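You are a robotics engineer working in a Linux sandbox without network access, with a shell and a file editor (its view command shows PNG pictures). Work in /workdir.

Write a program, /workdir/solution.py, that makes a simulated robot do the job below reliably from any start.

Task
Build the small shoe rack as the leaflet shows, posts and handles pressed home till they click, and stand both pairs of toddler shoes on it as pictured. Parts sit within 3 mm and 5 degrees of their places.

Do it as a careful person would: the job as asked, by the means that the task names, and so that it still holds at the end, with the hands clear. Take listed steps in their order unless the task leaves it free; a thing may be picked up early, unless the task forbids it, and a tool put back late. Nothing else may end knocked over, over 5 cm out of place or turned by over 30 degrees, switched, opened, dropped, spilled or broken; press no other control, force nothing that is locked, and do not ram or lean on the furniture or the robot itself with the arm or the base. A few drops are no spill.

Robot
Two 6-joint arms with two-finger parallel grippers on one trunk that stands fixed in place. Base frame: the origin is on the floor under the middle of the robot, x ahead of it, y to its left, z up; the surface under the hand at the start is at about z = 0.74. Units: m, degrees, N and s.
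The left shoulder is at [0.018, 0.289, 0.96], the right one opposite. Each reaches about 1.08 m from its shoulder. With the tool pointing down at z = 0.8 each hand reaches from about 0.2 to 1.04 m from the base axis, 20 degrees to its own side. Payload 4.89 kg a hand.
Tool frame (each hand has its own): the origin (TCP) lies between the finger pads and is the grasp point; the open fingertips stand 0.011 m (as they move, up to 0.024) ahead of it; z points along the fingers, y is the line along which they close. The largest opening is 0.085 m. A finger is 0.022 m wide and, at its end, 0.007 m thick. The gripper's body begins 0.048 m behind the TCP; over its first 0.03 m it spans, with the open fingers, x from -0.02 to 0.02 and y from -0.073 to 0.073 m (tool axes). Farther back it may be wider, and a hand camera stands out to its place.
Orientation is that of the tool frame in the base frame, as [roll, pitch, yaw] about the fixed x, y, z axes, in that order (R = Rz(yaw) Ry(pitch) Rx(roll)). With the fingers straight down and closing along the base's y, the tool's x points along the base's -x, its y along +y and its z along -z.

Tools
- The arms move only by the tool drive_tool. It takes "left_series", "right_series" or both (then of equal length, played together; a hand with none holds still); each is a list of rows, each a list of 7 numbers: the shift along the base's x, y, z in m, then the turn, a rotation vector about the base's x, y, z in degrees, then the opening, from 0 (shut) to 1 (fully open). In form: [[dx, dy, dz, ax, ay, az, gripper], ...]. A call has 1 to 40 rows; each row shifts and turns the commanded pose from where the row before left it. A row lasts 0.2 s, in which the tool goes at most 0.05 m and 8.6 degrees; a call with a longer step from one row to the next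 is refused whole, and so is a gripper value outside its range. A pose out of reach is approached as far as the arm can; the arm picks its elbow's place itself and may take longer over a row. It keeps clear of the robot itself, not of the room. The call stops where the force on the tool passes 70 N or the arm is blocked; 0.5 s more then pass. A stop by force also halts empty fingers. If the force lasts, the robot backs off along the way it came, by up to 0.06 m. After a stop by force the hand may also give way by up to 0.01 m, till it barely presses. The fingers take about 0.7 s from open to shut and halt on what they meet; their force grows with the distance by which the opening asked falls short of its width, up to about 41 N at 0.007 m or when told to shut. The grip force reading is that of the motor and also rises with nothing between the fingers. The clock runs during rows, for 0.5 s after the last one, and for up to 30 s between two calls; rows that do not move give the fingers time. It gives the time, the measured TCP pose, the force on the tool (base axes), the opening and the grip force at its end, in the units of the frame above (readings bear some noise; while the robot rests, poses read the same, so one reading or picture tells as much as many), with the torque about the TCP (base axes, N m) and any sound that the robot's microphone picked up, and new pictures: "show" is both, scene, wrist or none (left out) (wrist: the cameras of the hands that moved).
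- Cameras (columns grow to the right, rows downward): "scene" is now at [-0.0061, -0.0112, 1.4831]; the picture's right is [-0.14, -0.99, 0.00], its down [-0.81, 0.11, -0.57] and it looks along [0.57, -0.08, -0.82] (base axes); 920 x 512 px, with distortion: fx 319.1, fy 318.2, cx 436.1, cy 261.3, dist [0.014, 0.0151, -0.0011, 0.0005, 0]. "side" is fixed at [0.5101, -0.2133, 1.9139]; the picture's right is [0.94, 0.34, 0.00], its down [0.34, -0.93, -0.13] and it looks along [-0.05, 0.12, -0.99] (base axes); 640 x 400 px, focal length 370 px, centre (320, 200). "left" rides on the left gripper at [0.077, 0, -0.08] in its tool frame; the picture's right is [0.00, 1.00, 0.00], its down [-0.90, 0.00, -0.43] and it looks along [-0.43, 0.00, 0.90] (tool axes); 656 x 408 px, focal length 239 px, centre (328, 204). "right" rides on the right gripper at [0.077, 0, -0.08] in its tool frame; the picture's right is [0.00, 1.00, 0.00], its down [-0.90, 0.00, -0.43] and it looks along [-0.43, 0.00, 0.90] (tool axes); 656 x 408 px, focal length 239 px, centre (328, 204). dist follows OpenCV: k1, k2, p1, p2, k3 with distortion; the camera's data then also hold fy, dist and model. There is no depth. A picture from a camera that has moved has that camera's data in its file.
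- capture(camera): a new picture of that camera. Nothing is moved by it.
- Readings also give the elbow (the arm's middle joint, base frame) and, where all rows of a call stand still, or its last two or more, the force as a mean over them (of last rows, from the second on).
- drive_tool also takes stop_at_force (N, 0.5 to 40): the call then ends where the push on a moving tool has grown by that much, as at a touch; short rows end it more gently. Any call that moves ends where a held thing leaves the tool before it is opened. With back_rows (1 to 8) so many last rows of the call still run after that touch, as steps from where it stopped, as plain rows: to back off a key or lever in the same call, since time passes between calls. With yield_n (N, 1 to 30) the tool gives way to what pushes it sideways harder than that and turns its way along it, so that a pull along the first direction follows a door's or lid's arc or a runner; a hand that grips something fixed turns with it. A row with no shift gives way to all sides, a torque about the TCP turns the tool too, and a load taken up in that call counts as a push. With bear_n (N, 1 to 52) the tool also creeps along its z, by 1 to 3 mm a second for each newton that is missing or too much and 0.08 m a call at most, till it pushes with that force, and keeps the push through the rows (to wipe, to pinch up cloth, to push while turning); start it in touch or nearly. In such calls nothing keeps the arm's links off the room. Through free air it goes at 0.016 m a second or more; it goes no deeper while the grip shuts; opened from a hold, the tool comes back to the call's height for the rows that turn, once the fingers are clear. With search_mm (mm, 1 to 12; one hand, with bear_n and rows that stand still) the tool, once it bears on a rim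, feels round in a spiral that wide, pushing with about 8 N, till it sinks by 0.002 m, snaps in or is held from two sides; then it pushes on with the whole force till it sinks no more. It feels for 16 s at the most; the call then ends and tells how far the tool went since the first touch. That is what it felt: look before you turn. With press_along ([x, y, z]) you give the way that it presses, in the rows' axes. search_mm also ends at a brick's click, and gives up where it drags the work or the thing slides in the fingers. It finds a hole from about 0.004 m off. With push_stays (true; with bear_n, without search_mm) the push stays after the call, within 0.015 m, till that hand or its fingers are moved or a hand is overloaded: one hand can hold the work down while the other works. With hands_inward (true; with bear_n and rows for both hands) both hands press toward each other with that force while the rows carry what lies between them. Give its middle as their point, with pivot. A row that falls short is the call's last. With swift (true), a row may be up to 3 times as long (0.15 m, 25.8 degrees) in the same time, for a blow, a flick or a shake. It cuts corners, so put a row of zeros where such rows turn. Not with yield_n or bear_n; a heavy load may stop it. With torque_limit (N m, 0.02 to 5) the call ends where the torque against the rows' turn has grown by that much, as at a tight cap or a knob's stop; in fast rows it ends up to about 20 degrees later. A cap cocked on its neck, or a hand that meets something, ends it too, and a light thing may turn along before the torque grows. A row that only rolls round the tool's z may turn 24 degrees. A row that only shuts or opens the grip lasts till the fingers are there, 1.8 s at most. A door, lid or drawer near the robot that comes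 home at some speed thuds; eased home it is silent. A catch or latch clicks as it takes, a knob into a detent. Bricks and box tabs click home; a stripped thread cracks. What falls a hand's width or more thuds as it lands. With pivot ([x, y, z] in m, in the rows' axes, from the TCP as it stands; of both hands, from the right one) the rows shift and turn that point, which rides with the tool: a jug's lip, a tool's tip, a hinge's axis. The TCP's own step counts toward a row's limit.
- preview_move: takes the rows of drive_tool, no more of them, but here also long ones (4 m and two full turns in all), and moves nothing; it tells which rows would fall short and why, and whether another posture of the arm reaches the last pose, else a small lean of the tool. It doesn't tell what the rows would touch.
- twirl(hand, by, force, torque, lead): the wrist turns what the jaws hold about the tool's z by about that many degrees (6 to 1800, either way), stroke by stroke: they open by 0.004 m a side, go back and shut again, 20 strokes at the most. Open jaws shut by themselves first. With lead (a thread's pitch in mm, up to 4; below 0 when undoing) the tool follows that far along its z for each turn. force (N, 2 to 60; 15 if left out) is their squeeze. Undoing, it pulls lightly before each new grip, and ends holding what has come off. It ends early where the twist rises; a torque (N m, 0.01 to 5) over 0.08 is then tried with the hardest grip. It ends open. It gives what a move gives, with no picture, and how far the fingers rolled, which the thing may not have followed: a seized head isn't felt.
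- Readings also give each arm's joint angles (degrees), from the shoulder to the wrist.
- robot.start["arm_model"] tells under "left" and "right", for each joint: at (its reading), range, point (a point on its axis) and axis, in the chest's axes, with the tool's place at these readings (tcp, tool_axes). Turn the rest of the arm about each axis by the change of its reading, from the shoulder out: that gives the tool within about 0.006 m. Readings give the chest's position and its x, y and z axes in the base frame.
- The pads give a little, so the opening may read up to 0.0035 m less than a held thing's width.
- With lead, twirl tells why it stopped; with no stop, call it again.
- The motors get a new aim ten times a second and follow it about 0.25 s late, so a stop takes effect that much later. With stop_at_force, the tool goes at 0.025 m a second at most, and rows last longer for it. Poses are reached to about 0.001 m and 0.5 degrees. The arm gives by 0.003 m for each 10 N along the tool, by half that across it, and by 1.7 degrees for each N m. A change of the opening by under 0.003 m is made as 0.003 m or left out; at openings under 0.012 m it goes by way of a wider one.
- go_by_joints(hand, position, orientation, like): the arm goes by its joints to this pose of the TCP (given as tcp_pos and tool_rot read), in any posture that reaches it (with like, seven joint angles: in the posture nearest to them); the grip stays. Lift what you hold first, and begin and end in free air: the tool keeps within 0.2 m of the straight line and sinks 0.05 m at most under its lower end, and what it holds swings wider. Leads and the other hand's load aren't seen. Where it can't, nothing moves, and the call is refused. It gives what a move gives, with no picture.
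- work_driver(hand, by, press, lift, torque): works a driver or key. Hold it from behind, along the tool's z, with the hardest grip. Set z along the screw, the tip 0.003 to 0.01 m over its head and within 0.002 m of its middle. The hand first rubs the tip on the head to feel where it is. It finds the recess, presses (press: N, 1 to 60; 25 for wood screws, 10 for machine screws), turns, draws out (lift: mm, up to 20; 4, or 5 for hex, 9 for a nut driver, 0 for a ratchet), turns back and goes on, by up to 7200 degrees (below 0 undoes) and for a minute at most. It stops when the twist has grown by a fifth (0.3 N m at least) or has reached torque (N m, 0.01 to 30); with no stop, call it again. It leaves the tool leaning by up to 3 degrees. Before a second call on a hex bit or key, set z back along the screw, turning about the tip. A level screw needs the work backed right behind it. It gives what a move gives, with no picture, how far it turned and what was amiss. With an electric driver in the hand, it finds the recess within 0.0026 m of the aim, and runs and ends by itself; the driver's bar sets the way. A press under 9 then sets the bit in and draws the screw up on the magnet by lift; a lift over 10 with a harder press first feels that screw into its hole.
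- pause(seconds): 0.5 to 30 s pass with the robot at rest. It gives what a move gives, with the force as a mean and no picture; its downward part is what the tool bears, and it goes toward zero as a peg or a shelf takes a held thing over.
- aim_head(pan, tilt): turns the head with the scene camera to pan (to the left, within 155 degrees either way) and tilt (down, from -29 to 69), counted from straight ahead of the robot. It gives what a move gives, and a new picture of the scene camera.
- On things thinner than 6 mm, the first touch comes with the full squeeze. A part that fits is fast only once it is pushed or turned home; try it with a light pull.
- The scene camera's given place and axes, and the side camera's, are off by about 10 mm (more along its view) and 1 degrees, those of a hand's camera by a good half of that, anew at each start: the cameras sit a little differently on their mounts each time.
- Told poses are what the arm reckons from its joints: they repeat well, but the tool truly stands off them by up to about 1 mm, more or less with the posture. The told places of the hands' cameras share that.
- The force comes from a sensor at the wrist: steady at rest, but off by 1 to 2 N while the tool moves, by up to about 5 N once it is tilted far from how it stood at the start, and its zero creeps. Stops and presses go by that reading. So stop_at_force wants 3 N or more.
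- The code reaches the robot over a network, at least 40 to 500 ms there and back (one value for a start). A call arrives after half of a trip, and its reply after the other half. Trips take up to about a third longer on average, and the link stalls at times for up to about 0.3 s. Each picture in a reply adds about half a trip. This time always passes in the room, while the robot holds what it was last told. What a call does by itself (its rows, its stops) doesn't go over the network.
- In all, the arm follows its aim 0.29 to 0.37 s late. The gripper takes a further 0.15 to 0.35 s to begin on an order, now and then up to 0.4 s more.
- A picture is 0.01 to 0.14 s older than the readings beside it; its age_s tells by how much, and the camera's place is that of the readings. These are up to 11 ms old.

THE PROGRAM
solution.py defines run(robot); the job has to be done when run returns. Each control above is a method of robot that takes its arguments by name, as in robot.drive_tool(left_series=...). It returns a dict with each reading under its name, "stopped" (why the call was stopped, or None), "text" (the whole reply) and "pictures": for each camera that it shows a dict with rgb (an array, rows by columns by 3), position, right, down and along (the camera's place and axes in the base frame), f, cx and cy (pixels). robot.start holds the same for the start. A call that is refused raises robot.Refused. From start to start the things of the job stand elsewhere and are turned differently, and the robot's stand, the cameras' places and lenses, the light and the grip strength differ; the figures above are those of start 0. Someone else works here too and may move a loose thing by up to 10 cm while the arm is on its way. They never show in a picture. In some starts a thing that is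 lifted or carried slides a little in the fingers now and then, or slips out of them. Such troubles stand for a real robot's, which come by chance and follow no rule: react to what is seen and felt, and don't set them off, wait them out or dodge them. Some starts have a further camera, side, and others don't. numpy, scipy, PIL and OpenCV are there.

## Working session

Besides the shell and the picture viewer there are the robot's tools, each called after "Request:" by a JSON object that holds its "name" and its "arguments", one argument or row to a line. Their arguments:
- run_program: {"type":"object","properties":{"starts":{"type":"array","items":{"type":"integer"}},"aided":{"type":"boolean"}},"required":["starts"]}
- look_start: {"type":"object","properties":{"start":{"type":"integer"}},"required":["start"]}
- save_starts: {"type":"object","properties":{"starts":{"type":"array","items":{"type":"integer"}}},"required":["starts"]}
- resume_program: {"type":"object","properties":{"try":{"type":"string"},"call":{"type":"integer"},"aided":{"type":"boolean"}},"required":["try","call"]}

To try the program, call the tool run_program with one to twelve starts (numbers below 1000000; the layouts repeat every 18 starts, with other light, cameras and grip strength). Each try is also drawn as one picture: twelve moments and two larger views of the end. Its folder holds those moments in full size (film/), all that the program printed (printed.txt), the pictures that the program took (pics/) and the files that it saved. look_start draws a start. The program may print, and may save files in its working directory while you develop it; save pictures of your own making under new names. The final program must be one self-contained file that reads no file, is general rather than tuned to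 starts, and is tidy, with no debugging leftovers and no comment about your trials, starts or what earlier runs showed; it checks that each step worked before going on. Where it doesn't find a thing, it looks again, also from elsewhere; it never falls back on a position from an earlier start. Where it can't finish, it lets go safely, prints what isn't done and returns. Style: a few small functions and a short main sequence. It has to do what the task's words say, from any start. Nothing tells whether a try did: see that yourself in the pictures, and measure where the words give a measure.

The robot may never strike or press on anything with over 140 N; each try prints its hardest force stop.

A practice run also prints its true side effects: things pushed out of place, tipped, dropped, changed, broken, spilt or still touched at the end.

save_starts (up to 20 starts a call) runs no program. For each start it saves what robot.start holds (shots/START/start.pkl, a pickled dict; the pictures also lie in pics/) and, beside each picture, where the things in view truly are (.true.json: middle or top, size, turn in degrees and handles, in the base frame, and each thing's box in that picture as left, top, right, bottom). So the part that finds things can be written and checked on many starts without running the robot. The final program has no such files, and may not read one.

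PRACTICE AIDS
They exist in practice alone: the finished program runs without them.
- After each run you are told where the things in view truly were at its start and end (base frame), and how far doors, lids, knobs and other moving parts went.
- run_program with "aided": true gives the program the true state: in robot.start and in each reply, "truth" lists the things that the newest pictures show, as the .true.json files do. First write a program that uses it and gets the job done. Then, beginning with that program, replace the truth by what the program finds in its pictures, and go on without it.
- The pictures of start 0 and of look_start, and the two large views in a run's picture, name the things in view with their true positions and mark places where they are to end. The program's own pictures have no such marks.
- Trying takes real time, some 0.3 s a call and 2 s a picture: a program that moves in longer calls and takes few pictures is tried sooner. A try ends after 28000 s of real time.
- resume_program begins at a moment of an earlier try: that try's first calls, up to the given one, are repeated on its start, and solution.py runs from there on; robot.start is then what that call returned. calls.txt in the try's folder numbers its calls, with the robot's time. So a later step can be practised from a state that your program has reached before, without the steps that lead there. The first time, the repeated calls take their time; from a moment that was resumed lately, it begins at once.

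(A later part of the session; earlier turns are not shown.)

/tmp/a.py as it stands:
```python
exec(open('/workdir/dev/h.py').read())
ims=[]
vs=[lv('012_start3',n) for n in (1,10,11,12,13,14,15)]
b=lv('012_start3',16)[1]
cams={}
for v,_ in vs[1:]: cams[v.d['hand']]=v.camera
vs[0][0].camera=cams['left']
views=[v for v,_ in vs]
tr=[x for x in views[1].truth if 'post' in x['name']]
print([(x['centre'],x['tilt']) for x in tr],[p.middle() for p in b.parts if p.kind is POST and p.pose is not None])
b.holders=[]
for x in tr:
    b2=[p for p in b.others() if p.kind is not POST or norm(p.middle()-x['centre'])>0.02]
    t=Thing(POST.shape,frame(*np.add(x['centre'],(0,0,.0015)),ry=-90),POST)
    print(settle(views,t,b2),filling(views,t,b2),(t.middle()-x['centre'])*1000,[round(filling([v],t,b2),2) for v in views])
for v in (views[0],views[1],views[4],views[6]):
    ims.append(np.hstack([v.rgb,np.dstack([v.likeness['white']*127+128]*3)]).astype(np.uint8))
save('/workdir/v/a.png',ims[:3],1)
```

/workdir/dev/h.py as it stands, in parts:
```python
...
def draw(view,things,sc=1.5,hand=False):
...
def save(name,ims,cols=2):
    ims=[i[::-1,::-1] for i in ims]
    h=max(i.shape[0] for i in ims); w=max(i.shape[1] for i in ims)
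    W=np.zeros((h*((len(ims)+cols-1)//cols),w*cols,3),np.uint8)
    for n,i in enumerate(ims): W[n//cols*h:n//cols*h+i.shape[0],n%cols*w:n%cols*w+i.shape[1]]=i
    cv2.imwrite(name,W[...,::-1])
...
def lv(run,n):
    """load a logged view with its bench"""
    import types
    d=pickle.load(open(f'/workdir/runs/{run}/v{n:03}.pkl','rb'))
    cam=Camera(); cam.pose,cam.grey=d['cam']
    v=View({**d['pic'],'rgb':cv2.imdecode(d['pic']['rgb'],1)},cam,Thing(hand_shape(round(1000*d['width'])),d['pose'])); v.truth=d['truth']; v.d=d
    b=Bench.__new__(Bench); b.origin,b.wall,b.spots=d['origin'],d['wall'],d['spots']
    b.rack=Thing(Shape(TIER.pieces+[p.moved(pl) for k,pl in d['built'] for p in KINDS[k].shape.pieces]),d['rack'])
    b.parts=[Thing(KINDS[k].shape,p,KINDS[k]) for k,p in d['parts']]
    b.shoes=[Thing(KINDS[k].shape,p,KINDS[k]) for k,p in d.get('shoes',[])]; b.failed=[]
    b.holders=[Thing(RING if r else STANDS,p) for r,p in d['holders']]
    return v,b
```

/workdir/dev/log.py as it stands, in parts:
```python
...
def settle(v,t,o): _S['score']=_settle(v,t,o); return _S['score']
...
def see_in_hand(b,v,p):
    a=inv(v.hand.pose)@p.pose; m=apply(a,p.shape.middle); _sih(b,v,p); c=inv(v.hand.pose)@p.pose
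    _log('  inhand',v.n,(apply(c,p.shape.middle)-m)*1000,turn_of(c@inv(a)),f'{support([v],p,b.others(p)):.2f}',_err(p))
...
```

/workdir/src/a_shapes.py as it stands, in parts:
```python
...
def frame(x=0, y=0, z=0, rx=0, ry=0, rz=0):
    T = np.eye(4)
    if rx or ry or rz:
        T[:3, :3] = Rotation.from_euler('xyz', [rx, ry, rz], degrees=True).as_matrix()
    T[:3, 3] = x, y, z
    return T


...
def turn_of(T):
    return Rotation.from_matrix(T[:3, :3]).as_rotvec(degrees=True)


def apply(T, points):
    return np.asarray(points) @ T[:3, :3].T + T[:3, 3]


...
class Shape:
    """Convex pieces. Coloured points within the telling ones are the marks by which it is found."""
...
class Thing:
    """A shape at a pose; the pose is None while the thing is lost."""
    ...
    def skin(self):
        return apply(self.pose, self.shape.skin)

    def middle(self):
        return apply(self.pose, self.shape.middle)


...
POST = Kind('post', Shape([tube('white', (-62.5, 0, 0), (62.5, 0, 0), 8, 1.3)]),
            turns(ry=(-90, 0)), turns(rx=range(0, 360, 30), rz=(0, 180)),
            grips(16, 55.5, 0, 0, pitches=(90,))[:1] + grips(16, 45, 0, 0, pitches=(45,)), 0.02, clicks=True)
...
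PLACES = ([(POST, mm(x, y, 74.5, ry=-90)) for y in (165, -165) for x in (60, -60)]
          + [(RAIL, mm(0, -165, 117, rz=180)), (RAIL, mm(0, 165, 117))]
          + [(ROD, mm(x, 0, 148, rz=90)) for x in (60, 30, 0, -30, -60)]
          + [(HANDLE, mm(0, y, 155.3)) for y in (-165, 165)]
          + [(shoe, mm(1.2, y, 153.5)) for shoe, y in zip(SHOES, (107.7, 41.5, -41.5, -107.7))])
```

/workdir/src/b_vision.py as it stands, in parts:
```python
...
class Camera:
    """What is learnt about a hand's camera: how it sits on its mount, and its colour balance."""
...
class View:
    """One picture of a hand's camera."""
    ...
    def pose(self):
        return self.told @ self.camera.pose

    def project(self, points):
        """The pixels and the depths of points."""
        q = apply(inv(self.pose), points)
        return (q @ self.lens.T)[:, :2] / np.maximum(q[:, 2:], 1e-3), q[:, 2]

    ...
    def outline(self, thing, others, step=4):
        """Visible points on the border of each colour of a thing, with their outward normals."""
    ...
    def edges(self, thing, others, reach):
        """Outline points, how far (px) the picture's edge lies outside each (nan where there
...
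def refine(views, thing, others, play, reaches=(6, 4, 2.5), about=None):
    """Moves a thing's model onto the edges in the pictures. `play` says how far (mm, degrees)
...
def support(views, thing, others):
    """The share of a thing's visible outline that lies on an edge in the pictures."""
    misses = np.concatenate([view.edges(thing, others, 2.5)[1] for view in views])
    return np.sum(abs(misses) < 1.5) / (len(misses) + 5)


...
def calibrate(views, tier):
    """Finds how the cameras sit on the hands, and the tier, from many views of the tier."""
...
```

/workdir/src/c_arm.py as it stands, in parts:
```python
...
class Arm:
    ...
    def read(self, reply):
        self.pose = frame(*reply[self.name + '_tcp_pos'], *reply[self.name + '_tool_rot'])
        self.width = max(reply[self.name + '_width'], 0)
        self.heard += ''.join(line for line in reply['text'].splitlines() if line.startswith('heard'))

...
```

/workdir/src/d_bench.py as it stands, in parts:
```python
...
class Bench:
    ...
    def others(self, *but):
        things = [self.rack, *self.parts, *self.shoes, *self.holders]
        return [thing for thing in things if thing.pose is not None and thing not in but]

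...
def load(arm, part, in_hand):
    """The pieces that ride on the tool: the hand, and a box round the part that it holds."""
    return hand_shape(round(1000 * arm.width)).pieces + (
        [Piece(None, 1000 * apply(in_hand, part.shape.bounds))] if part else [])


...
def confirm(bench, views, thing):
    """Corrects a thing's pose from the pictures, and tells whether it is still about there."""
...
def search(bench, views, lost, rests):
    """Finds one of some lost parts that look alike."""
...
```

View /workdir/v/a.png

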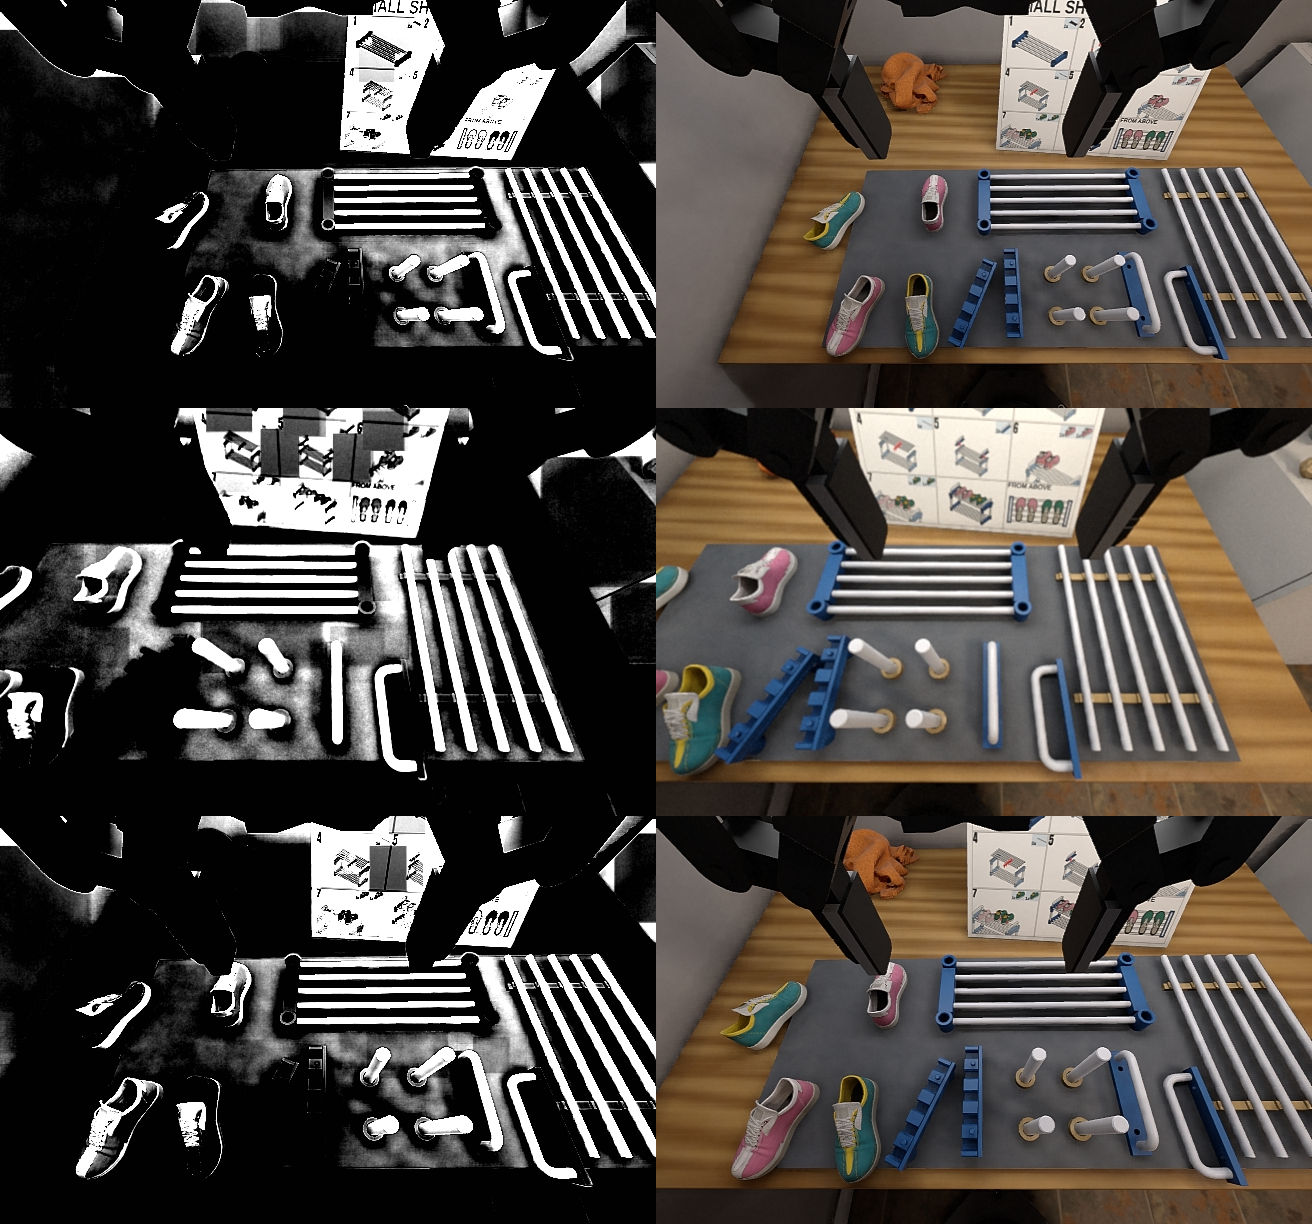

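```bash
cd /workdir && cat >> /tmp/a.py <<'E'
ts=[]
for x in tr:
    t=Thing(POST.shape,frame(*np.add(x['centre'],(0,0,.0015)),ry=-90),POST); settle(views,t,b.others()); ts.append(t)
ims=[]
for v in views:
    im=draw(v,ts,4); u=(v.project(np.mean([t.middle() for t in ts],0)[None])[0][0]*4).astype(int)
    print(v.d['hand'],[round(support([v],t,b.others()+[o for o in ts if o is not t]),2) for t in ts], round(support([v],b.rack,ts),2))
    if 250<u[1]<1600 and 300<u[0]<2300: ims.append(im[max(u[1]-250,0):u[1]+250,u[0]-300:u[0]+300])
save('/workdir/v/a.png',ims[:4],2)
E
python3 /tmp/a.py | tail -7; grep calibrated runs/012*/log.txt | sed 's/  */ /g' | cut -c9-170
```

```text
left [np.float64(0.64), np.float64(0.48), np.float64(0.25), np.float64(0.64)] 0.98
right [np.float64(0.2), np.float64(0.7), np.float64(0.75), np.float64(0.69)] 0.99
right [np.float64(0.0), np.float64(0.65), np.float64(0.0), np.float64(0.62)] 0.98
right [np.float64(0.6), np.float64(0.55), np.float64(0.73), np.float64(0.21)] 0.95
left [np.float64(0.62), np.float64(0.72), np.float64(0.27), np.float64(0.72)] 0.97
left [np.float64(0.0), np.float64(0.19), np.float64(0.0), np.float64(0.19)] 0.96
left [np.float64(0.33), np.float64(0.22), np.float64(0.18), np.float64(0.43)] 0.66
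_start0/log.txt:[20 t51] calibrated [638.1 -65.2 751.7] [array([ 1.8, 0.6, 4. , -0.5, 0.2, -0.3]), array([ 0.2, 2.3, -6.6, -0.5, -0.1, 0.1])] 0.97 err [ 0.1 -0.2 
_start1/log.txt:[20 t46] calibrated [715.1 -54.8 751.5] [array([ 5.3, -4.6, 5.6, -0.3, 0.2, 0. ]), array([ 2.3, 0.5, -7.5, 0.5, 0.2, 0.1])] 0.94 err [0.1 0.2 1.5]
_start12/log.txt:[20 t55] calibrated [641.6 40.4 752.6] [array([ 3.3, 1. , -12.4, -0.2, 0.1, 0. ]), array([ 0.2, 1.7, 4.2, -0. , -0.1, -0.4])] 0.94 err [ 0.6 -0.6
_start13/log.txt:[20 t52] calibrated [543.5 -87.3 753.4] [array([ 8. , 2.5, 9.9, -0.2, -0.2, 0.4]), array([ 1.8, 6.5, 0.5, 0.3, 0.3, -0. ])] 0.92 err [ 0.5 -0.3 3
_start15/log.txt:[20 t48] calibrated [739.1 49.7 751.7] [array([ 5.1, -0.2, -3.4, 0. , -0.1, 0.1]), array([-2.8, -1.4, 13.3, -0. , -0. , 0.3])] 0.94 err [ 0.1 -0.
_start16/log.txt:[20 t56] calibrated [685.6 37.1 752.2] [array([ -3. , 0.8, -15.3, -0.2, 0.2, -0.3]), array([-1.6, 1. , 4.7, 0.7, -0.4, 0.3])] 0.94 err [0.6 0.1 2
_start2/log.txt:[20 t49] calibrated [587.6 -65.5 751.6] [array([-3.1, -4.1, 2. , -0.2, 0.1, -0.2]), array([-2.6, -2.1, 9.7, 0. , -0. , 0.5])] 0.94 err [-0.4 -0.5 
_start3/log.txt:[20 t51] calibrated [638.1 -66. 752.2] [array([-3.8, -2.4, -1.3, -1. , 0.3, 0.8]), array([-1. , 2.6, 8.1, 0.4, -0.1, 0.4])] 0.9 err [ 0.1 -1. 2.2]
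_start4/log.txt:[20 t52] calibrated [587.5 34.9 750.6] [array([ 0.5, 5.2, -2.7, -0.4, 0.3, 0.2]), array([ 4.4, -3.5, 0.4, 0.5, 0.4, 0.1])] 0.93 err [-0.5 -0.1 0.6
_start5/log.txt:[20 t51] calibrated [691.6 -8.7 752.2] [array([ 3.8, -0.1, -13.3, 0.1, 0.5, 0.4]), array([-3.1, 0.1, 1.5, -0.6, 0.2, 0.2])] 0.95 err [-0.4 0.3 2.2
_start7/log.txt:[20 t52] calibrated [543. -52.9 752. ] [array([ 1.8, -5.9, -2.9, -0. , -0. , -0. ]), array([-6.8, 4.1, -9.9, -0.3, 0.1, -0.2])] 0.91 err [ 0. -0.9
_start8/log.txt:[20 t48] calibrated [688.4 34.6 751.9] [array([6.4, 1.4, 7. , 0.4, 0.3, 0.4]), array([ 4.9, -0.9, -4.6, 0.2, 0.2, 0.1])] 0.96 err [ 0.4 -0.4 1.9] 
```

View /workdir/v/a.png

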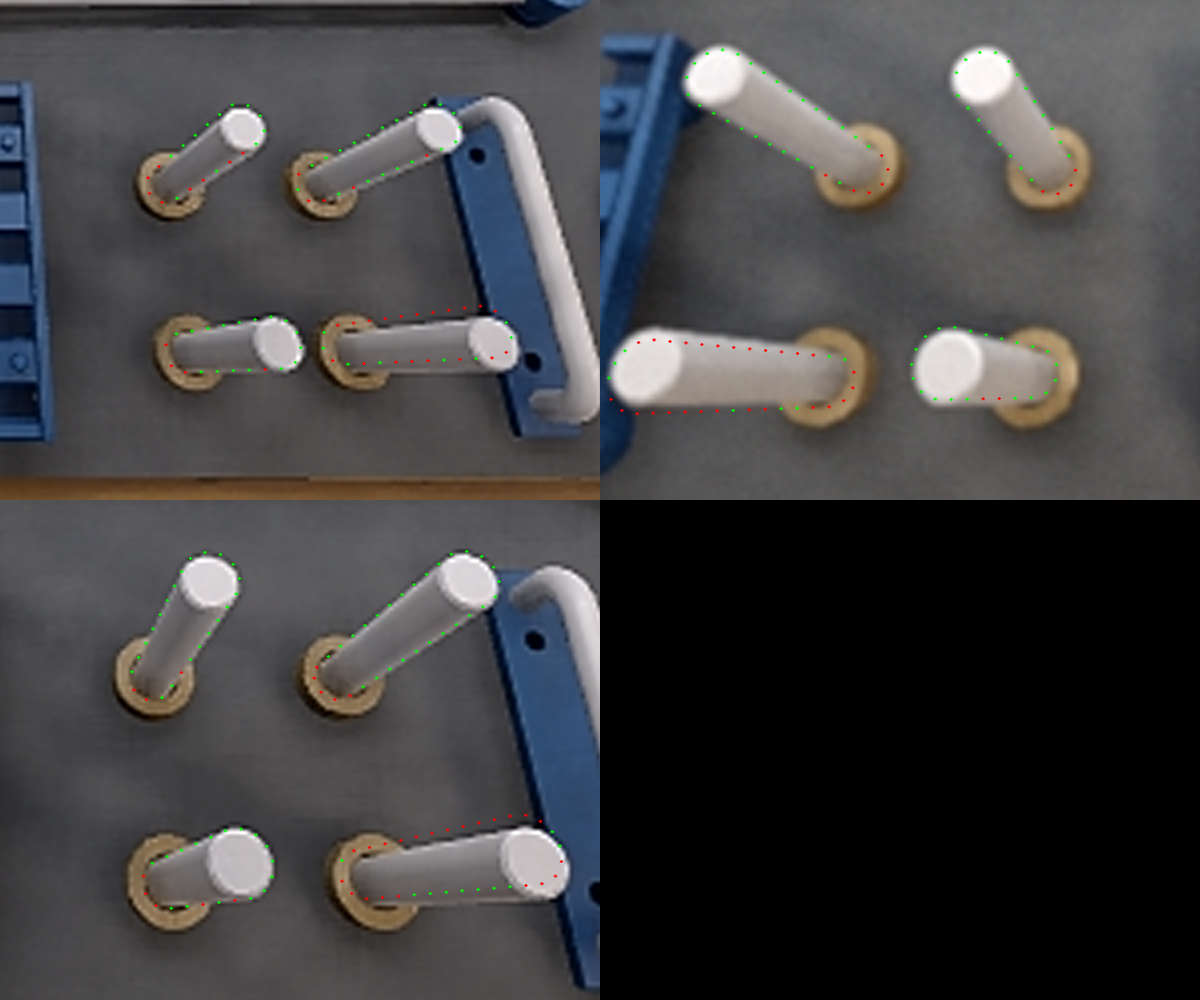

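```bash
cd /workdir && cat > /tmp/c.py <<'E'
exec(open('/workdir/dev/h.py').read())
def calviews(run):
    cams=dict(left=Camera(),right=Camera()); vs=[]
    for n in range(1,10):
        v,b=lv(run,n); c=cams[v.d['hand']]; c.grey=v.camera.grey; v.camera=c; vs.append(v)
    return vs,cams,lv(run,2)[1].rack
if __name__=='__main__':
  vs,cams,t=calviews('012_start3')
  calibrate(vs,t)
  print([round(float(support([v],t,[])),2) for v in vs],[np.r_[c.pose[:3,3]*1000,turn_of(c.pose)] for c in cams.values()])
  ims=[]
  for v in vs[:5]:
    im=draw(v,[t],2.5); u=v.project(t.skin())[0]*2.5; (a,c),(d,e)=u.min(0).astype(int)-20,u.max(0).astype(int)+20
    im=im[max(c,0):e,max(a,0):d]; ims.append(im if im.shape[1]>im.shape[0] else np.rot90(im))
  save('/workdir/v/a.png',ims,2)
E
python3 /tmp/c.py
```

```text
[0.97, 0.99, 0.94, 0.68, 0.98, 0.98, 0.98, 0.6, 0.99] [array([-3.81, -2.38, -1.31, -1.04,  0.3 ,  0.8 ]), array([-0.99,  2.62,  8.13,  0.39, -0.05,  0.35])]
```

View /workdir/v/a.png

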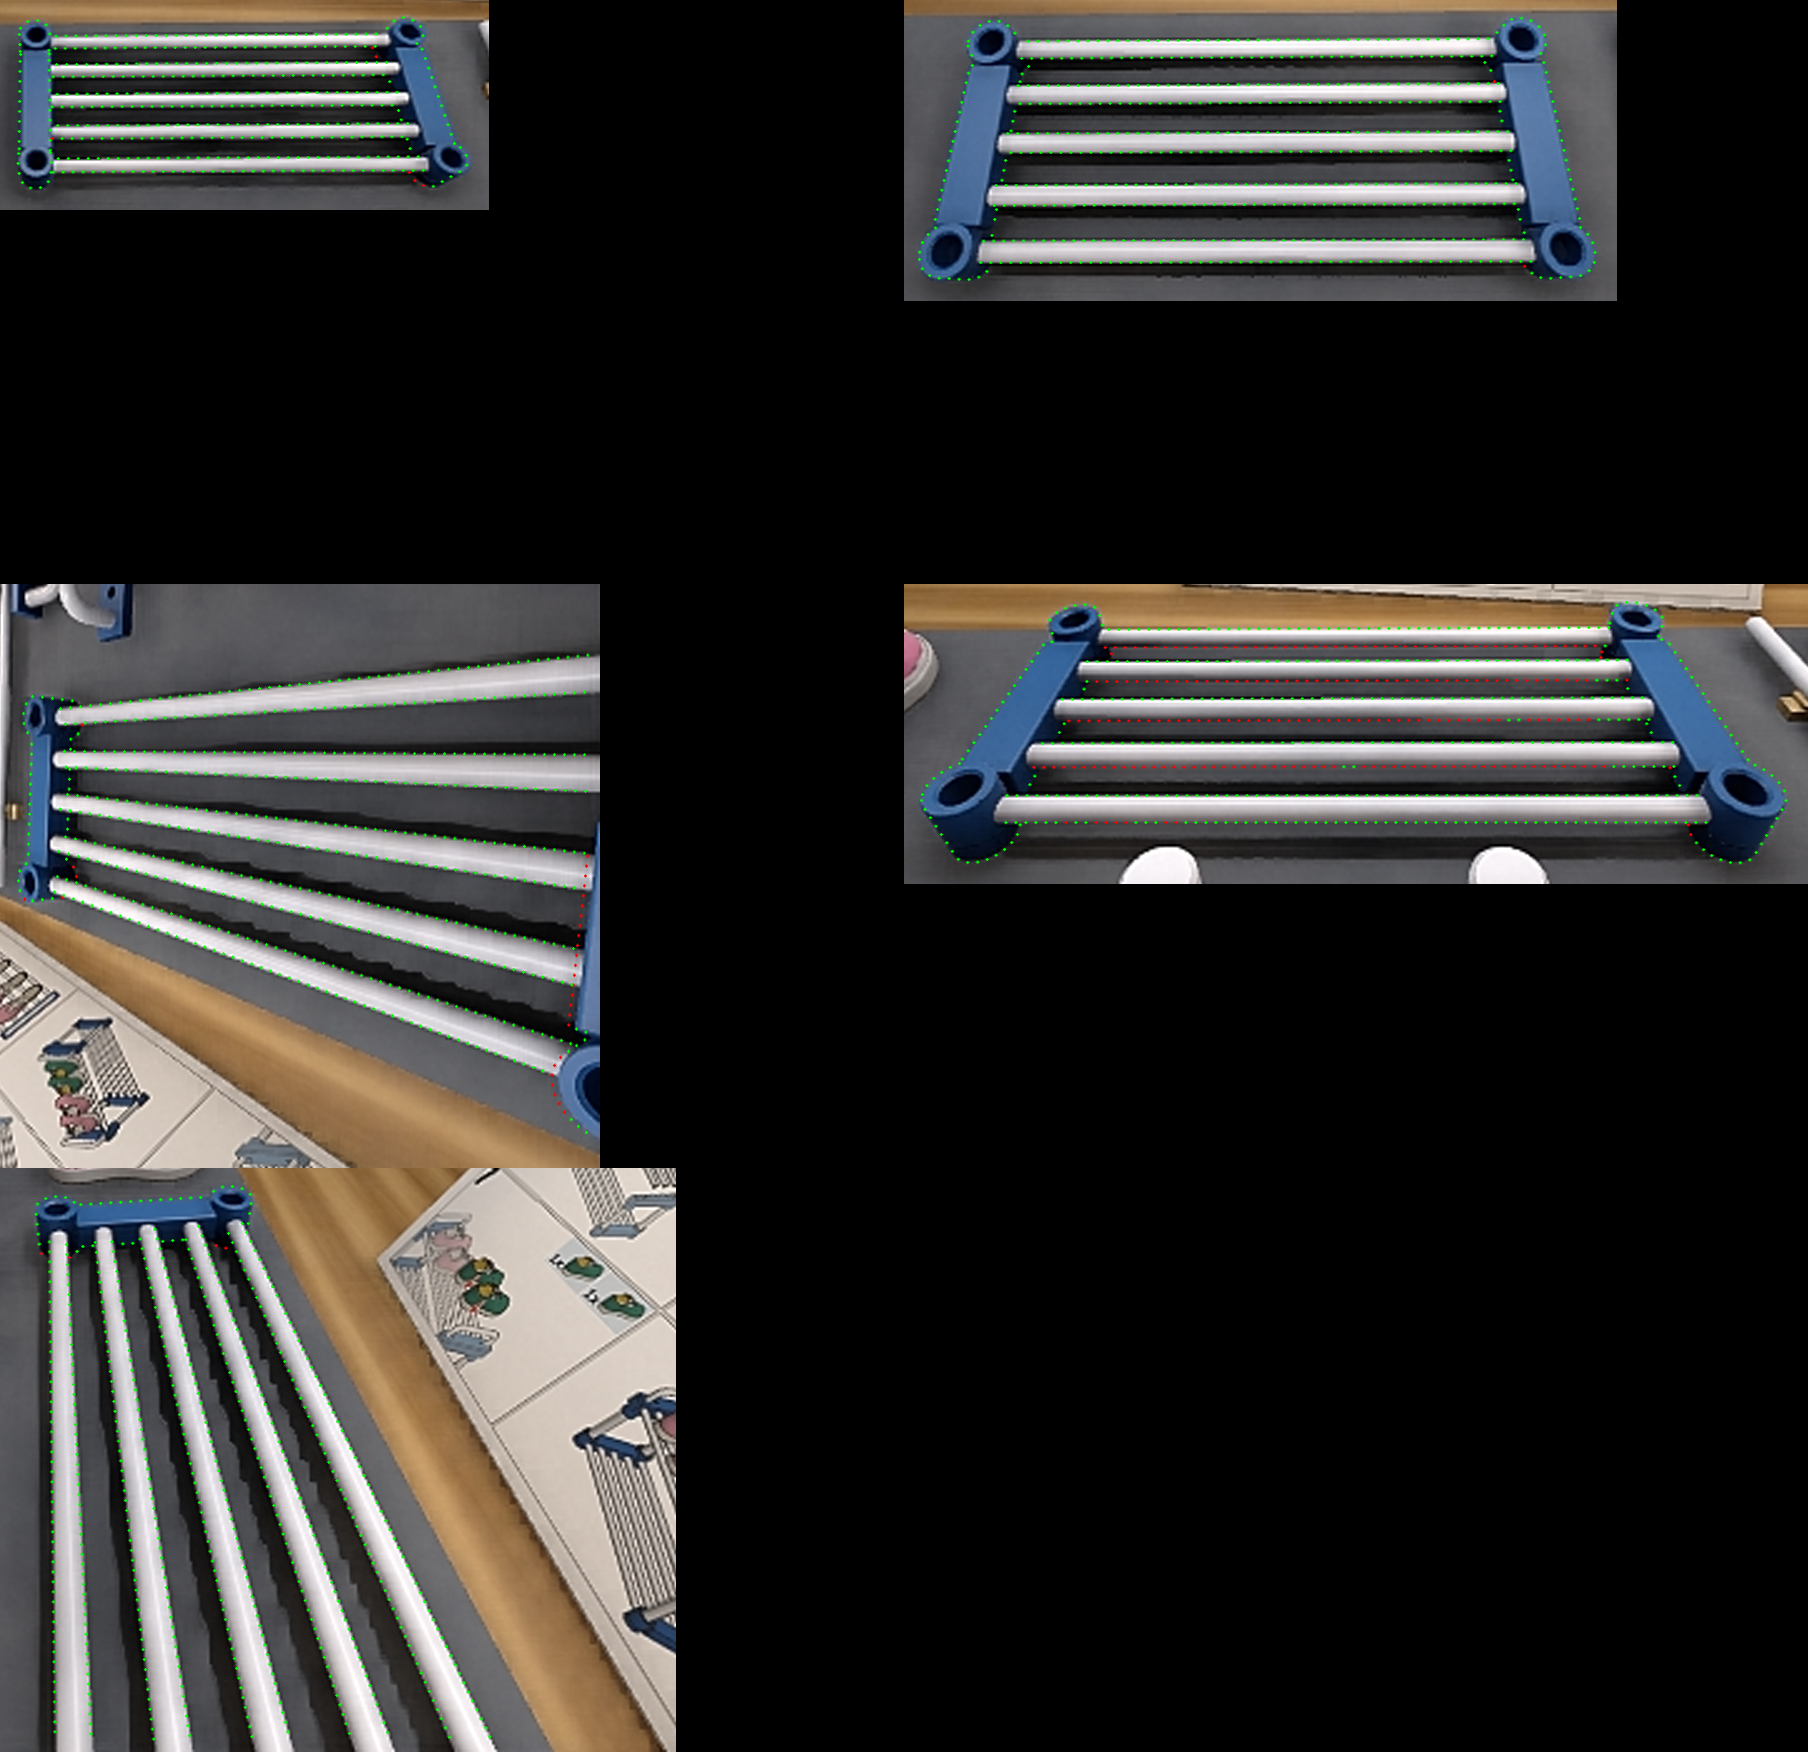

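```bash
cd /workdir && cat > /tmp/b.py <<'E'
import re,glob
import numpy as np
num=r'-?\d+\.?\d*(?:e[-+]\d+)?'
for f in sorted(glob.glob('runs/012*/log.txt')):
    out={'left':[],'right':[]}
    for l in open(f):
        if 'MOVE' in l: arm='left' if re.search(r'left \d',l) else 'right'; kind=l.split('MOVE ')[1][:2]; pk=None
        if 'picked' in l: pk=[float(x) for x in re.findall(num,l.split('[')[-1])]
        if 'inhand' in l and kind in('po','en','ro','ha') and pk:
            v=[float(x) for x in re.findall(num,l.split('inhand')[1])]
            out[arm].append(f'{kind[0]}{v[2]+pk[1]:+.1f}'); pk=None
    print(f[9:16],'L',*out['left'][:9],'| R',*out['right'][:11])
E
python3 /tmp/b.py
```

```text
start0/ L p+0.0 p+0.1 | R p+0.4 p+0.4 e-0.3 e+0.0 r-0.1 r-0.2 r+0.0 r+0.0 r+0.2 r+0.0 h+0.5
start1/ L p+0.0 p+0.7 p+0.3 e+0.5 | R p-0.5 e-0.6 r-0.2 r+0.0 r-0.3 r+0.1 r-0.4 r-0.4 r-0.2 r-0.2
start12 L p-0.1 p+0.1 | R p-0.2 p-0.3 e-0.5 e-0.9 r-1.1 r-1.0 r-0.2 r-1.1 r-0.9 r-0.7 r-1.1
start13 L p+0.0 p+0.1 | R p+0.1 p+0.0 e-0.7 e-1.0 r-0.4 r-0.5 r-0.9 r-0.3 r-0.5 h-0.6 h-0.9
start15 L p-0.1 p+0.4 e-0.5 r+0.2 h-0.4 | R p-0.3 p-0.4 e-0.6 r-0.7 r-0.7 r-0.6 r-0.6 h-0.7
start16 L p+0.2 p-0.1 r+0.6 h-0.4 | R p+0.7 p+0.2 e+1.0 e+0.7 r+0.7 r+0.8 r+1.3 r+1.1 r+0.8 r+0.7 h+1.0
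start2/ L p+0.0 p-0.1 | R p+0.7 p+0.2 e+1.2
start3/ L p+0.2 | R p-0.6 p-0.5
start4/ L p-0.5 p+0.0 p+0.3 p-0.4 e-0.2 | R e-0.3 r-0.6 r-1.0 r-0.9 r-1.3 r-0.9 r-0.5 r-0.9 r-0.5
start5/ L p+0.3 p+0.5 e+0.4 r+0.8 | R p+0.9 p+0.5 e+1.6 r+1.2 r+1.0 r+1.1 r+0.7
start7/ L p+0.2 p+0.2 e+0.1 e-0.3 r+0.1 r+0.4 r+0.4 r+0.3 | R p-0.1 p-0.4 r-0.3 r-0.4 r-0.5
start8/ L p+0.1 p+0.4 e+0.8 r+0.0 r-0.4 r-0.2 r-0.8 | R p-0.2 p+0.0 e-0.3 r-0.3 r-0.1 r-0.4 r-0.3 h-0.5 h-0.9 h-1.2 h-0.4
```

```bash
cd /workdir && cat > /tmp/d.py <<'E'
import re
__name__='x'; exec(open('/tmp/c.py').read())
R=[f'012_start{s}' for s in (0,1,2,3,4,5,7,8,12,13,15,16)]
# miss (mm) of the tier's outline against the upward part of the surface normal
acc={'white':[], 'blue':[]}
for run in R[::2]:
    vs,cams,t=calviews(run); calibrate(vs,t)
    for v in vs:
        P,N,C=v.outline(t,[]); P,m,pl=v.edges(t,[],3); k=norm(pl,axis=1)
        for c in acc: acc[c].append(np.c_[pl[:,2]/k,m/k*1000,m,pl[:,0]/k][C==c])
for c in acc:
    a=np.vstack(acc[c]); print(c)
    for lo in np.arange(-.8,.8,.2):
        i=(a[:,0]>=lo)&(a[:,0]<lo+.2)
        if i.sum()>20: print(f'{lo:.1f} n={i.sum()} nan={np.isnan(a[i,1]).mean():.2f} mm {np.nanmedian(a[i,1]):.2f} +-{np.nanstd(a[i,1]):.2f} px {np.nanmedian(a[i,2]):.2f}')
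E
python3 /tmp/d.py
```

```text
white
-0.8 n=2839 nan=0.00 mm -2.93 +-1.64 px -2.17
-0.6 n=1569 nan=0.00 mm 0.04 +-0.83 px 0.04
-0.4 n=3617 nan=0.00 mm -0.07 +-0.40 px -0.05
-0.2 n=5893 nan=0.00 mm -0.01 +-0.26 px -0.01
-0.0 n=4740 nan=0.00 mm -0.01 +-0.23 px -0.01
0.2 n=5010 nan=0.00 mm -0.01 +-0.24 px -0.01
0.4 n=1541 nan=0.00 mm 0.02 +-0.31 px 0.02
0.6 n=2986 nan=0.00 mm -0.03 +-0.29 px -0.02
blue
-0.8 n=154 nan=0.23 mm -1.29 +-0.65 px -1.15
-0.6 n=349 nan=0.15 mm -0.03 +-1.08 px -0.02
-0.4 n=322 nan=0.12 mm -0.09 +-1.04 px -0.07
-0.2 n=482 nan=0.04 mm -0.03 +-0.95 px -0.03
-0.0 n=521 nan=0.02 mm 0.31 +-0.71 px 0.22
0.2 n=821 nan=0.00 mm 0.02 +-0.54 px 0.02
0.4 n=824 nan=0.00 mm -0.09 +-0.46 px -0.07
0.6 n=617 nan=0.00 mm -0.39 +-0.38 px -0.32
```

```bash
cd /workdir && cat > /tmp/d.py <<'E'
import re,sys
__name__='x'; exec(open('/tmp/c.py').read())
R=[f'012_start{s}' for s in (0,1,2,3,4,5,7,8,12,13,15,16)]
_e=View.edges
CUT=[-2]
def edges(self,thing,others,reach):
    P,m,pl=_e(self,thing,others,reach); k=pl[:,2]/norm(pl,axis=1)>CUT[0]
    return P[k],m[k],pl[k]
View.edges=edges
def inhand(run,cams):
    out={'left':[],'right':[]}
    for l in open(f'runs/{run}/log.txt'):
        if 'MOVE' in l: kind=l.split('MOVE ')[1][:2]
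        if 'inhand' in l and kind in('en','ro'):
            n=int(l.split('inhand')[1].split()[0]); d=pickle.load(open(f'runs/{run}/v{n:03}.pkl','rb'))
            if len(out[d['hand']])>=2: continue
            v,b=lv(run,n); v.camera.pose=cams[d['hand']].pose
            p=min((p for p in b.parts if p.pose is not None),key=lambda p:norm(p.middle()-v.hand.pose[:3,3]))
            refine([v],p,b.others(p),(4,4,1.5,.1,1,.2),(6,4,2.5),about=v.hand.pose)
            out[d['hand']].append(apply(inv(v.hand.pose),p.pose[:3,3])[1]*1000)
    return [np.mean(o) if o else np.nan for o in out.values()]
for run in R[int(sys.argv[1])::2]:
    s=run[4:]
    for cut in (-2,-.45,-.2):
        CUT[0]=cut; vs,cams,t=calviews(run); calibrate(vs,t)
        sv=[lv(run,n)[0] for n in range(10,16)]
        for v in sv: v.camera.pose=cams[v.d['hand']].pose
        sc=[]
        for x in [x for x in vs[0].truth if 'post' in x['name']]:
            p=Thing(POST.shape,frame(*x['centre'][:2],t.pose[2,3]+.0625,ry=-90),POST); refine(sv,p,[],(10,10,.05,.05,.05,10)); sc.append(support(sv,p,[]))
        s+=f' | z{t.pose[2,3]*1000-750:.1f} y{np.array(inhand(run,cams)).round(1)} p{np.mean(sc):.2f}'
    print(s,flush=True)
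E
export OMP_NUM_THREADS=1; python3 /tmp/d.py 0 > /tmp/o0 & python3 /tmp/d.py 1 > /tmp/o1; wait; cat /tmp/o0 /tmp/o1
```

```text
start0 | z1.7 y[ nan -0.1] p0.76 | z1.6 y[ nan -0.1] p0.77 | z1.6 y[ nan -0.2] p0.80
start2 | z1.6 y[nan 1.2] p0.75 | z1.5 y[nan 1.3] p0.79 | z1.5 y[nan 1.2] p0.81
start4 | z0.6 y[-0.1 -0.4] p0.78 | z0.4 y[-0.1 -0.4] p0.80 | z0.6 y[-0.1 -0.4] p0.82
start7 | z2.0 y[-0.1 -0.4] p0.72 | z1.7 y[-0.  -0.4] p0.71 | z1.7 y[-0.1 -0.3] p0.71
start12 | z2.6 y[ nan -0.7] p0.70 | z2.5 y[ nan -0.7] p0.71 | z2.5 y[ nan -0.7] p0.75
start15 | z1.7 y[-0.1 -0.7] p0.58 | z1.4 y[-0.1 -0.7] p0.59 | z1.4 y[-0.1 -0.8] p0.63
start1 | z1.5 y[ 0.5 -0.4] p0.83 | z1.4 y[ 0.4 -0.4] p0.84 | z1.4 y[ 0.5 -0.4] p0.87
start3 | z2.2 y[nan nan] p0.56 | z1.7 y[nan nan] p0.57 | z1.8 y[nan nan] p0.58
start5 | z2.2 y[0.6 1.5] p0.73 | z2.0 y[0.6 1.4] p0.74 | z2.0 y[0.6 1.5] p0.77
start8 | z1.9 y[ 0.4 -0.3] p0.78 | z1.8 y[ 0.3 -0.3] p0.79 | z1.7 y[ 0.3 -0.3] p0.81
start13 | z3.4 y[ nan -0.9] p0.76 | z2.8 y[nan -1.] p0.77 | z2.8 y[nan -1.] p0.79
start16 | z2.2 y[0.6 0.9] p0.76 | z2.1 y[0.7 0.9] p0.77 | z2.0 y[0.7 0.9] p0.80
```

```bash
cd /workdir && sed -i -E "s/\"(left|right) joints allow[^\"]*\",? ?//g; /! \[\]$/d" runs/0{09,10,11}*/log.txt; for f in runs/0{09,10,11}*/log.txt; do grep -E "lower|MOVE|inhand" $f | awk -v s=${f:5:11} 'BEGIN{printf "%s ",s} /MOVE/{k=$4; if(k=="end"||k=="handle")printf "| %s ",k} (k=="end"||k=="handle")&&/lower/{ $1="";$2="";$3="";$4="";$5=""; printf "%s;",$0} END{print ""}' | sed 's/  */ /g' | grep ";" | cut -c1-230; done | head -20; cat > /tmp/b.py <<'E'
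import re,glob,pickle
import numpy as np
num=r'-?\d+\.?\d*(?:e[-+]\d+)?'
rows=[]
for f in sorted(glob.glob('runs/012*/log.txt')):
    for l in open(f):
        if 'MOVE' in l: kind=l.split('MOVE ')[1][:2]; pk=None; c=None
        if 'picked' in l: pk=[float(x) for x in re.findall(num,l.split('[')[-1])]
        if 'inhand' in l and pk:
            v=[float(x) for x in re.findall(num,l.split('inhand')[1])]
            T=pickle.load(open(f.replace('log.txt',f'v{int(v[0]):03}.pkl'),'rb'))['pose']; c=(v[1]+pk[0],v[2]+pk[1])
        if 'seat True' in l and c and kind in('po','en','ha'):
            F=[float(x) for x in re.findall(num,l.split('[')[-1])]
            if F[2]>9: rows.append((kind,*c,*(T[:3,:3].T@F)[:2]))
for k in('po','en','ha'):
    a=np.array([r[1:] for r in rows if r[0]==k]); print(k,len(a),'mean',a.mean(0).round(2),'sd',a.std(0).round(2),'corr x %.2f y %.2f'%(np.corrcoef(a[:,0],a[:,2])[0,1],np.corrcoef(a[:,1],a[:,3])[0,1]),'slope y %.1f'%np.polyfit(a[:,1],a[:,3],1)[0])
E
python3 /tmp/b.py
```

```text
010_start0/ | end -1.4 [1.3, -0.2, 1.6];| end 16.5 [-0.3, -0.6, -0.1]; -0.5 [0.4, -0.6, 1.7];| handle 4.3 [0.9, 1.5, 0.8];| handle 1.6 [-1.8, -1.7, 3.4];| handle 2.0 [2.4, -1.5, 1.5];| handle 9.0 [0.7, 0.1, -0.2]; 2.6 [0.0, -0.1, 
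010_start12 | end 16.9 [-0.9, 1.0, -1.1]; 17.5 [-0.8, 2.1, -1.6];| end 4.7 [0.5, -0.7, 0.6]; 4.4 [-0.9, -1.3, 1.1];
010_start5/ | end -0.1 [-0.7, -0.1, 1.1];| end 18.0 [0.2, -0.5, -0.1]; 16.6 [-0.8, -2.1, -0.4];
po 42 mean [0.05 0.07 3.46 0.57] sd [0.96 0.34 2.21 2.34] corr x 0.32 y 0.13 slope y 0.9
en 9 mean [-0.51  0.1  -0.22  0.73] sd [0.61 0.8  2.31 3.2 ] corr x 0.66 y 0.09 slope y 0.4
ha 16 mean [ 0.98 -0.38  3.58 -0.18] sd [2.95 0.54 3.12 1.27] corr x 0.12 y -0.04 slope y -0.1sed: can't read runs/009*/log.txt: No such file or directory
grep: runs/009*/log.txt: No such file or directory
```

```bash
cd /workdir && cat > /tmp/b.py <<'E'
import re
exec(open('/workdir/dev/h.py').read())
num=r'-?\d+\.?\d*(?:e[-+]\d+)?'
rows=[]
for f in sorted(glob.glob('runs/012*/log.txt')):
    run=f.split('/')[1]
    for l in open(f):
        if 'MOVE' in l: kind=l.split('MOVE ')[1][:2]; pk=None; c=None; g=None
        if 'picked' in l: pk=[float(x) for x in re.findall(num,l.split('[')[-1])]
        if 'inhand' in l and pk and not c:
            v=[float(x) for x in re.findall(num,l.split('inhand')[1])]; n=int(v[0]); c=(v[1]+pk[0],v[2]+pk[1])
        if 'lower 4' in l and g is None: g=float(l.split('gap')[1].split()[0])
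        if 'seat ' in l and c and kind in('po','en','ha'):
            F=[float(x) for x in re.findall(num,l.split('[')[-1])]
            v,b=lv(run,n); T=v.hand.pose
            p=min((p for p in b.parts if p.pose is not None),key=lambda p:norm(p.middle()-T[:3,3]))
            place=min((pl for k,pl in PLACES if k is p.kind),key=lambda pl:norm((b.rack.pose@pl-p.pose)[:3,3]))
            see_in_hand(b,v,p); confirm(b,[v],b.rack); G=b.rack.pose@place
            foot=apply(G,(-.0625,0,0) if kind=='po' else (0,0,0))
            pcs=b.rack.shape.pieces; near=[q for q in pcs if norm(q.skin-apply(inv(b.rack.pose),foot),axis=1).min()<(.03 if kind=='po' else .075) and np.ptp(q.corners[:,1])<.1]
            t=Thing(Shape(near),b.rack.pose); far=Thing(Shape([q for q in pcs if q not in near]),b.rack.pose)
            refine([v],t,b.others(b.rack)+[far],(2,2,.05,.05,.05,.3 if kind!='po' else .01),(4,2.5))
            m=(apply(t.pose@inv(b.rack.pose),foot)-foot)*1000
            rows.append((kind,run[9:],g,F[2],*c,*(T[:3,:3].T@m)[:2],*(T[:3,:3].T@F)[:2])); c=None
pickle.dump(rows,open('/tmp/rows.pkl','wb'))
for k in('po','en','ha'):
    A=np.array([r[2:] for r in rows if r[0]==k]); a=A[A[:,1]>9]
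    cc=lambda i,j: np.corrcoef(a[:,i],a[:,j])[0,1]
    rim=A[:,0]>(5 if k=='ha' else 10)
    print(k,len(a),'m mean',A[:,4:6].mean(0),'sd',A[:,4:6].std(0),'corr m,F x %.2f y %.2f'%(cc(4,6),cc(5,7)),'|m| rim %.2f clean %.2f'%(norm(A[rim,4:6],axis=1).mean(),norm(A[~rim,4:6],axis=1).mean()))
for r in rows:
    if r[0]=='en': print(r[1],np.array(r[2:]).round(1))
E
python3 /tmp/b.py
```

```text
po 42 m mean [-0.02  0.04] sd [0.24 0.22] corr m,F x -0.09 y -0.18 |m| rim 0.24 clean 0.30
en 9 m mean [ 0.02 -0.02] sd [0.05 0.06] corr m,F x -0.16 y 0.25 |m| rim 0.03 clean 0.02
ha 16 m mean [0.2  0.05] sd [0.34 0.64] corr m,F x -0.06 y -0.11 |m| rim 0.59 clean 0.00
0 [-0.8  1.5 -0.5 -0.3 -0.   0.  -0.5  0.1]
0 [16.4 10.8  0.1  0.   0.   0.   1.7 -4.4]
1 [-1.   1.2 -0.3 -0.6  0.   0.   0.1 -0.3]
1 [16.8 12.4 -1.2  0.5  0.  -0.  -1.5  0.5]
12 [-0.9  0.9  0.4 -0.5  0.  -0.  -0.7  0.9]
12 [-0.   1.7 -0.3 -0.9 -0.   0.  -0.1 -0. ]
13 [16.1 11.4 -1.1 -0.7  0.   0.  -1.2 -0.1]
13 [17.  11.3 -0.7 -1.  -0.   0.  -5.   3.1]
15 [17.9 10.  -0.3 -0.6  0.   0.   0.3  5.4]
15 [-0.5  1.3 -0.9 -0.5  0.1 -0.1  0.8 -0.4]
16 [18.5 13.3  0.8  1.   0.   0.   3.5  2.3]
16 [19.6  0.6  0.3  0.7  0.   0.   0.3 -0.4]
2 [19.1  8.1  0.6  1.2  0.  -0.   1.3 -1.5]
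4 [-0.3  1.7  0.3 -0.2 -0.   0.  -0.1  0.7]
4 [17.3 10.8 -0.9 -0.3  0.2 -0.2 -1.3 -1.6]
5 [17.  10.9 -0.4  1.6 -0.  -0.   0.1  4.5]
5 [17.2 10.6 -0.9  0.4 -0.   0.   1.5 -3.2]
7 [16.   6.   0.5  0.1 -0.   0.  -4.6 -6.5]
7 [-0.4  0.4 -1.  -0.3 -0.   0.   0.  -0.4]
8 [-0.7  1.3  0.  -0.3  0.  -0.   0.6  0.1]
8 [ 0.6 -1.6 -0.4  0.8 -0.   0.   0.1  0.1]
```

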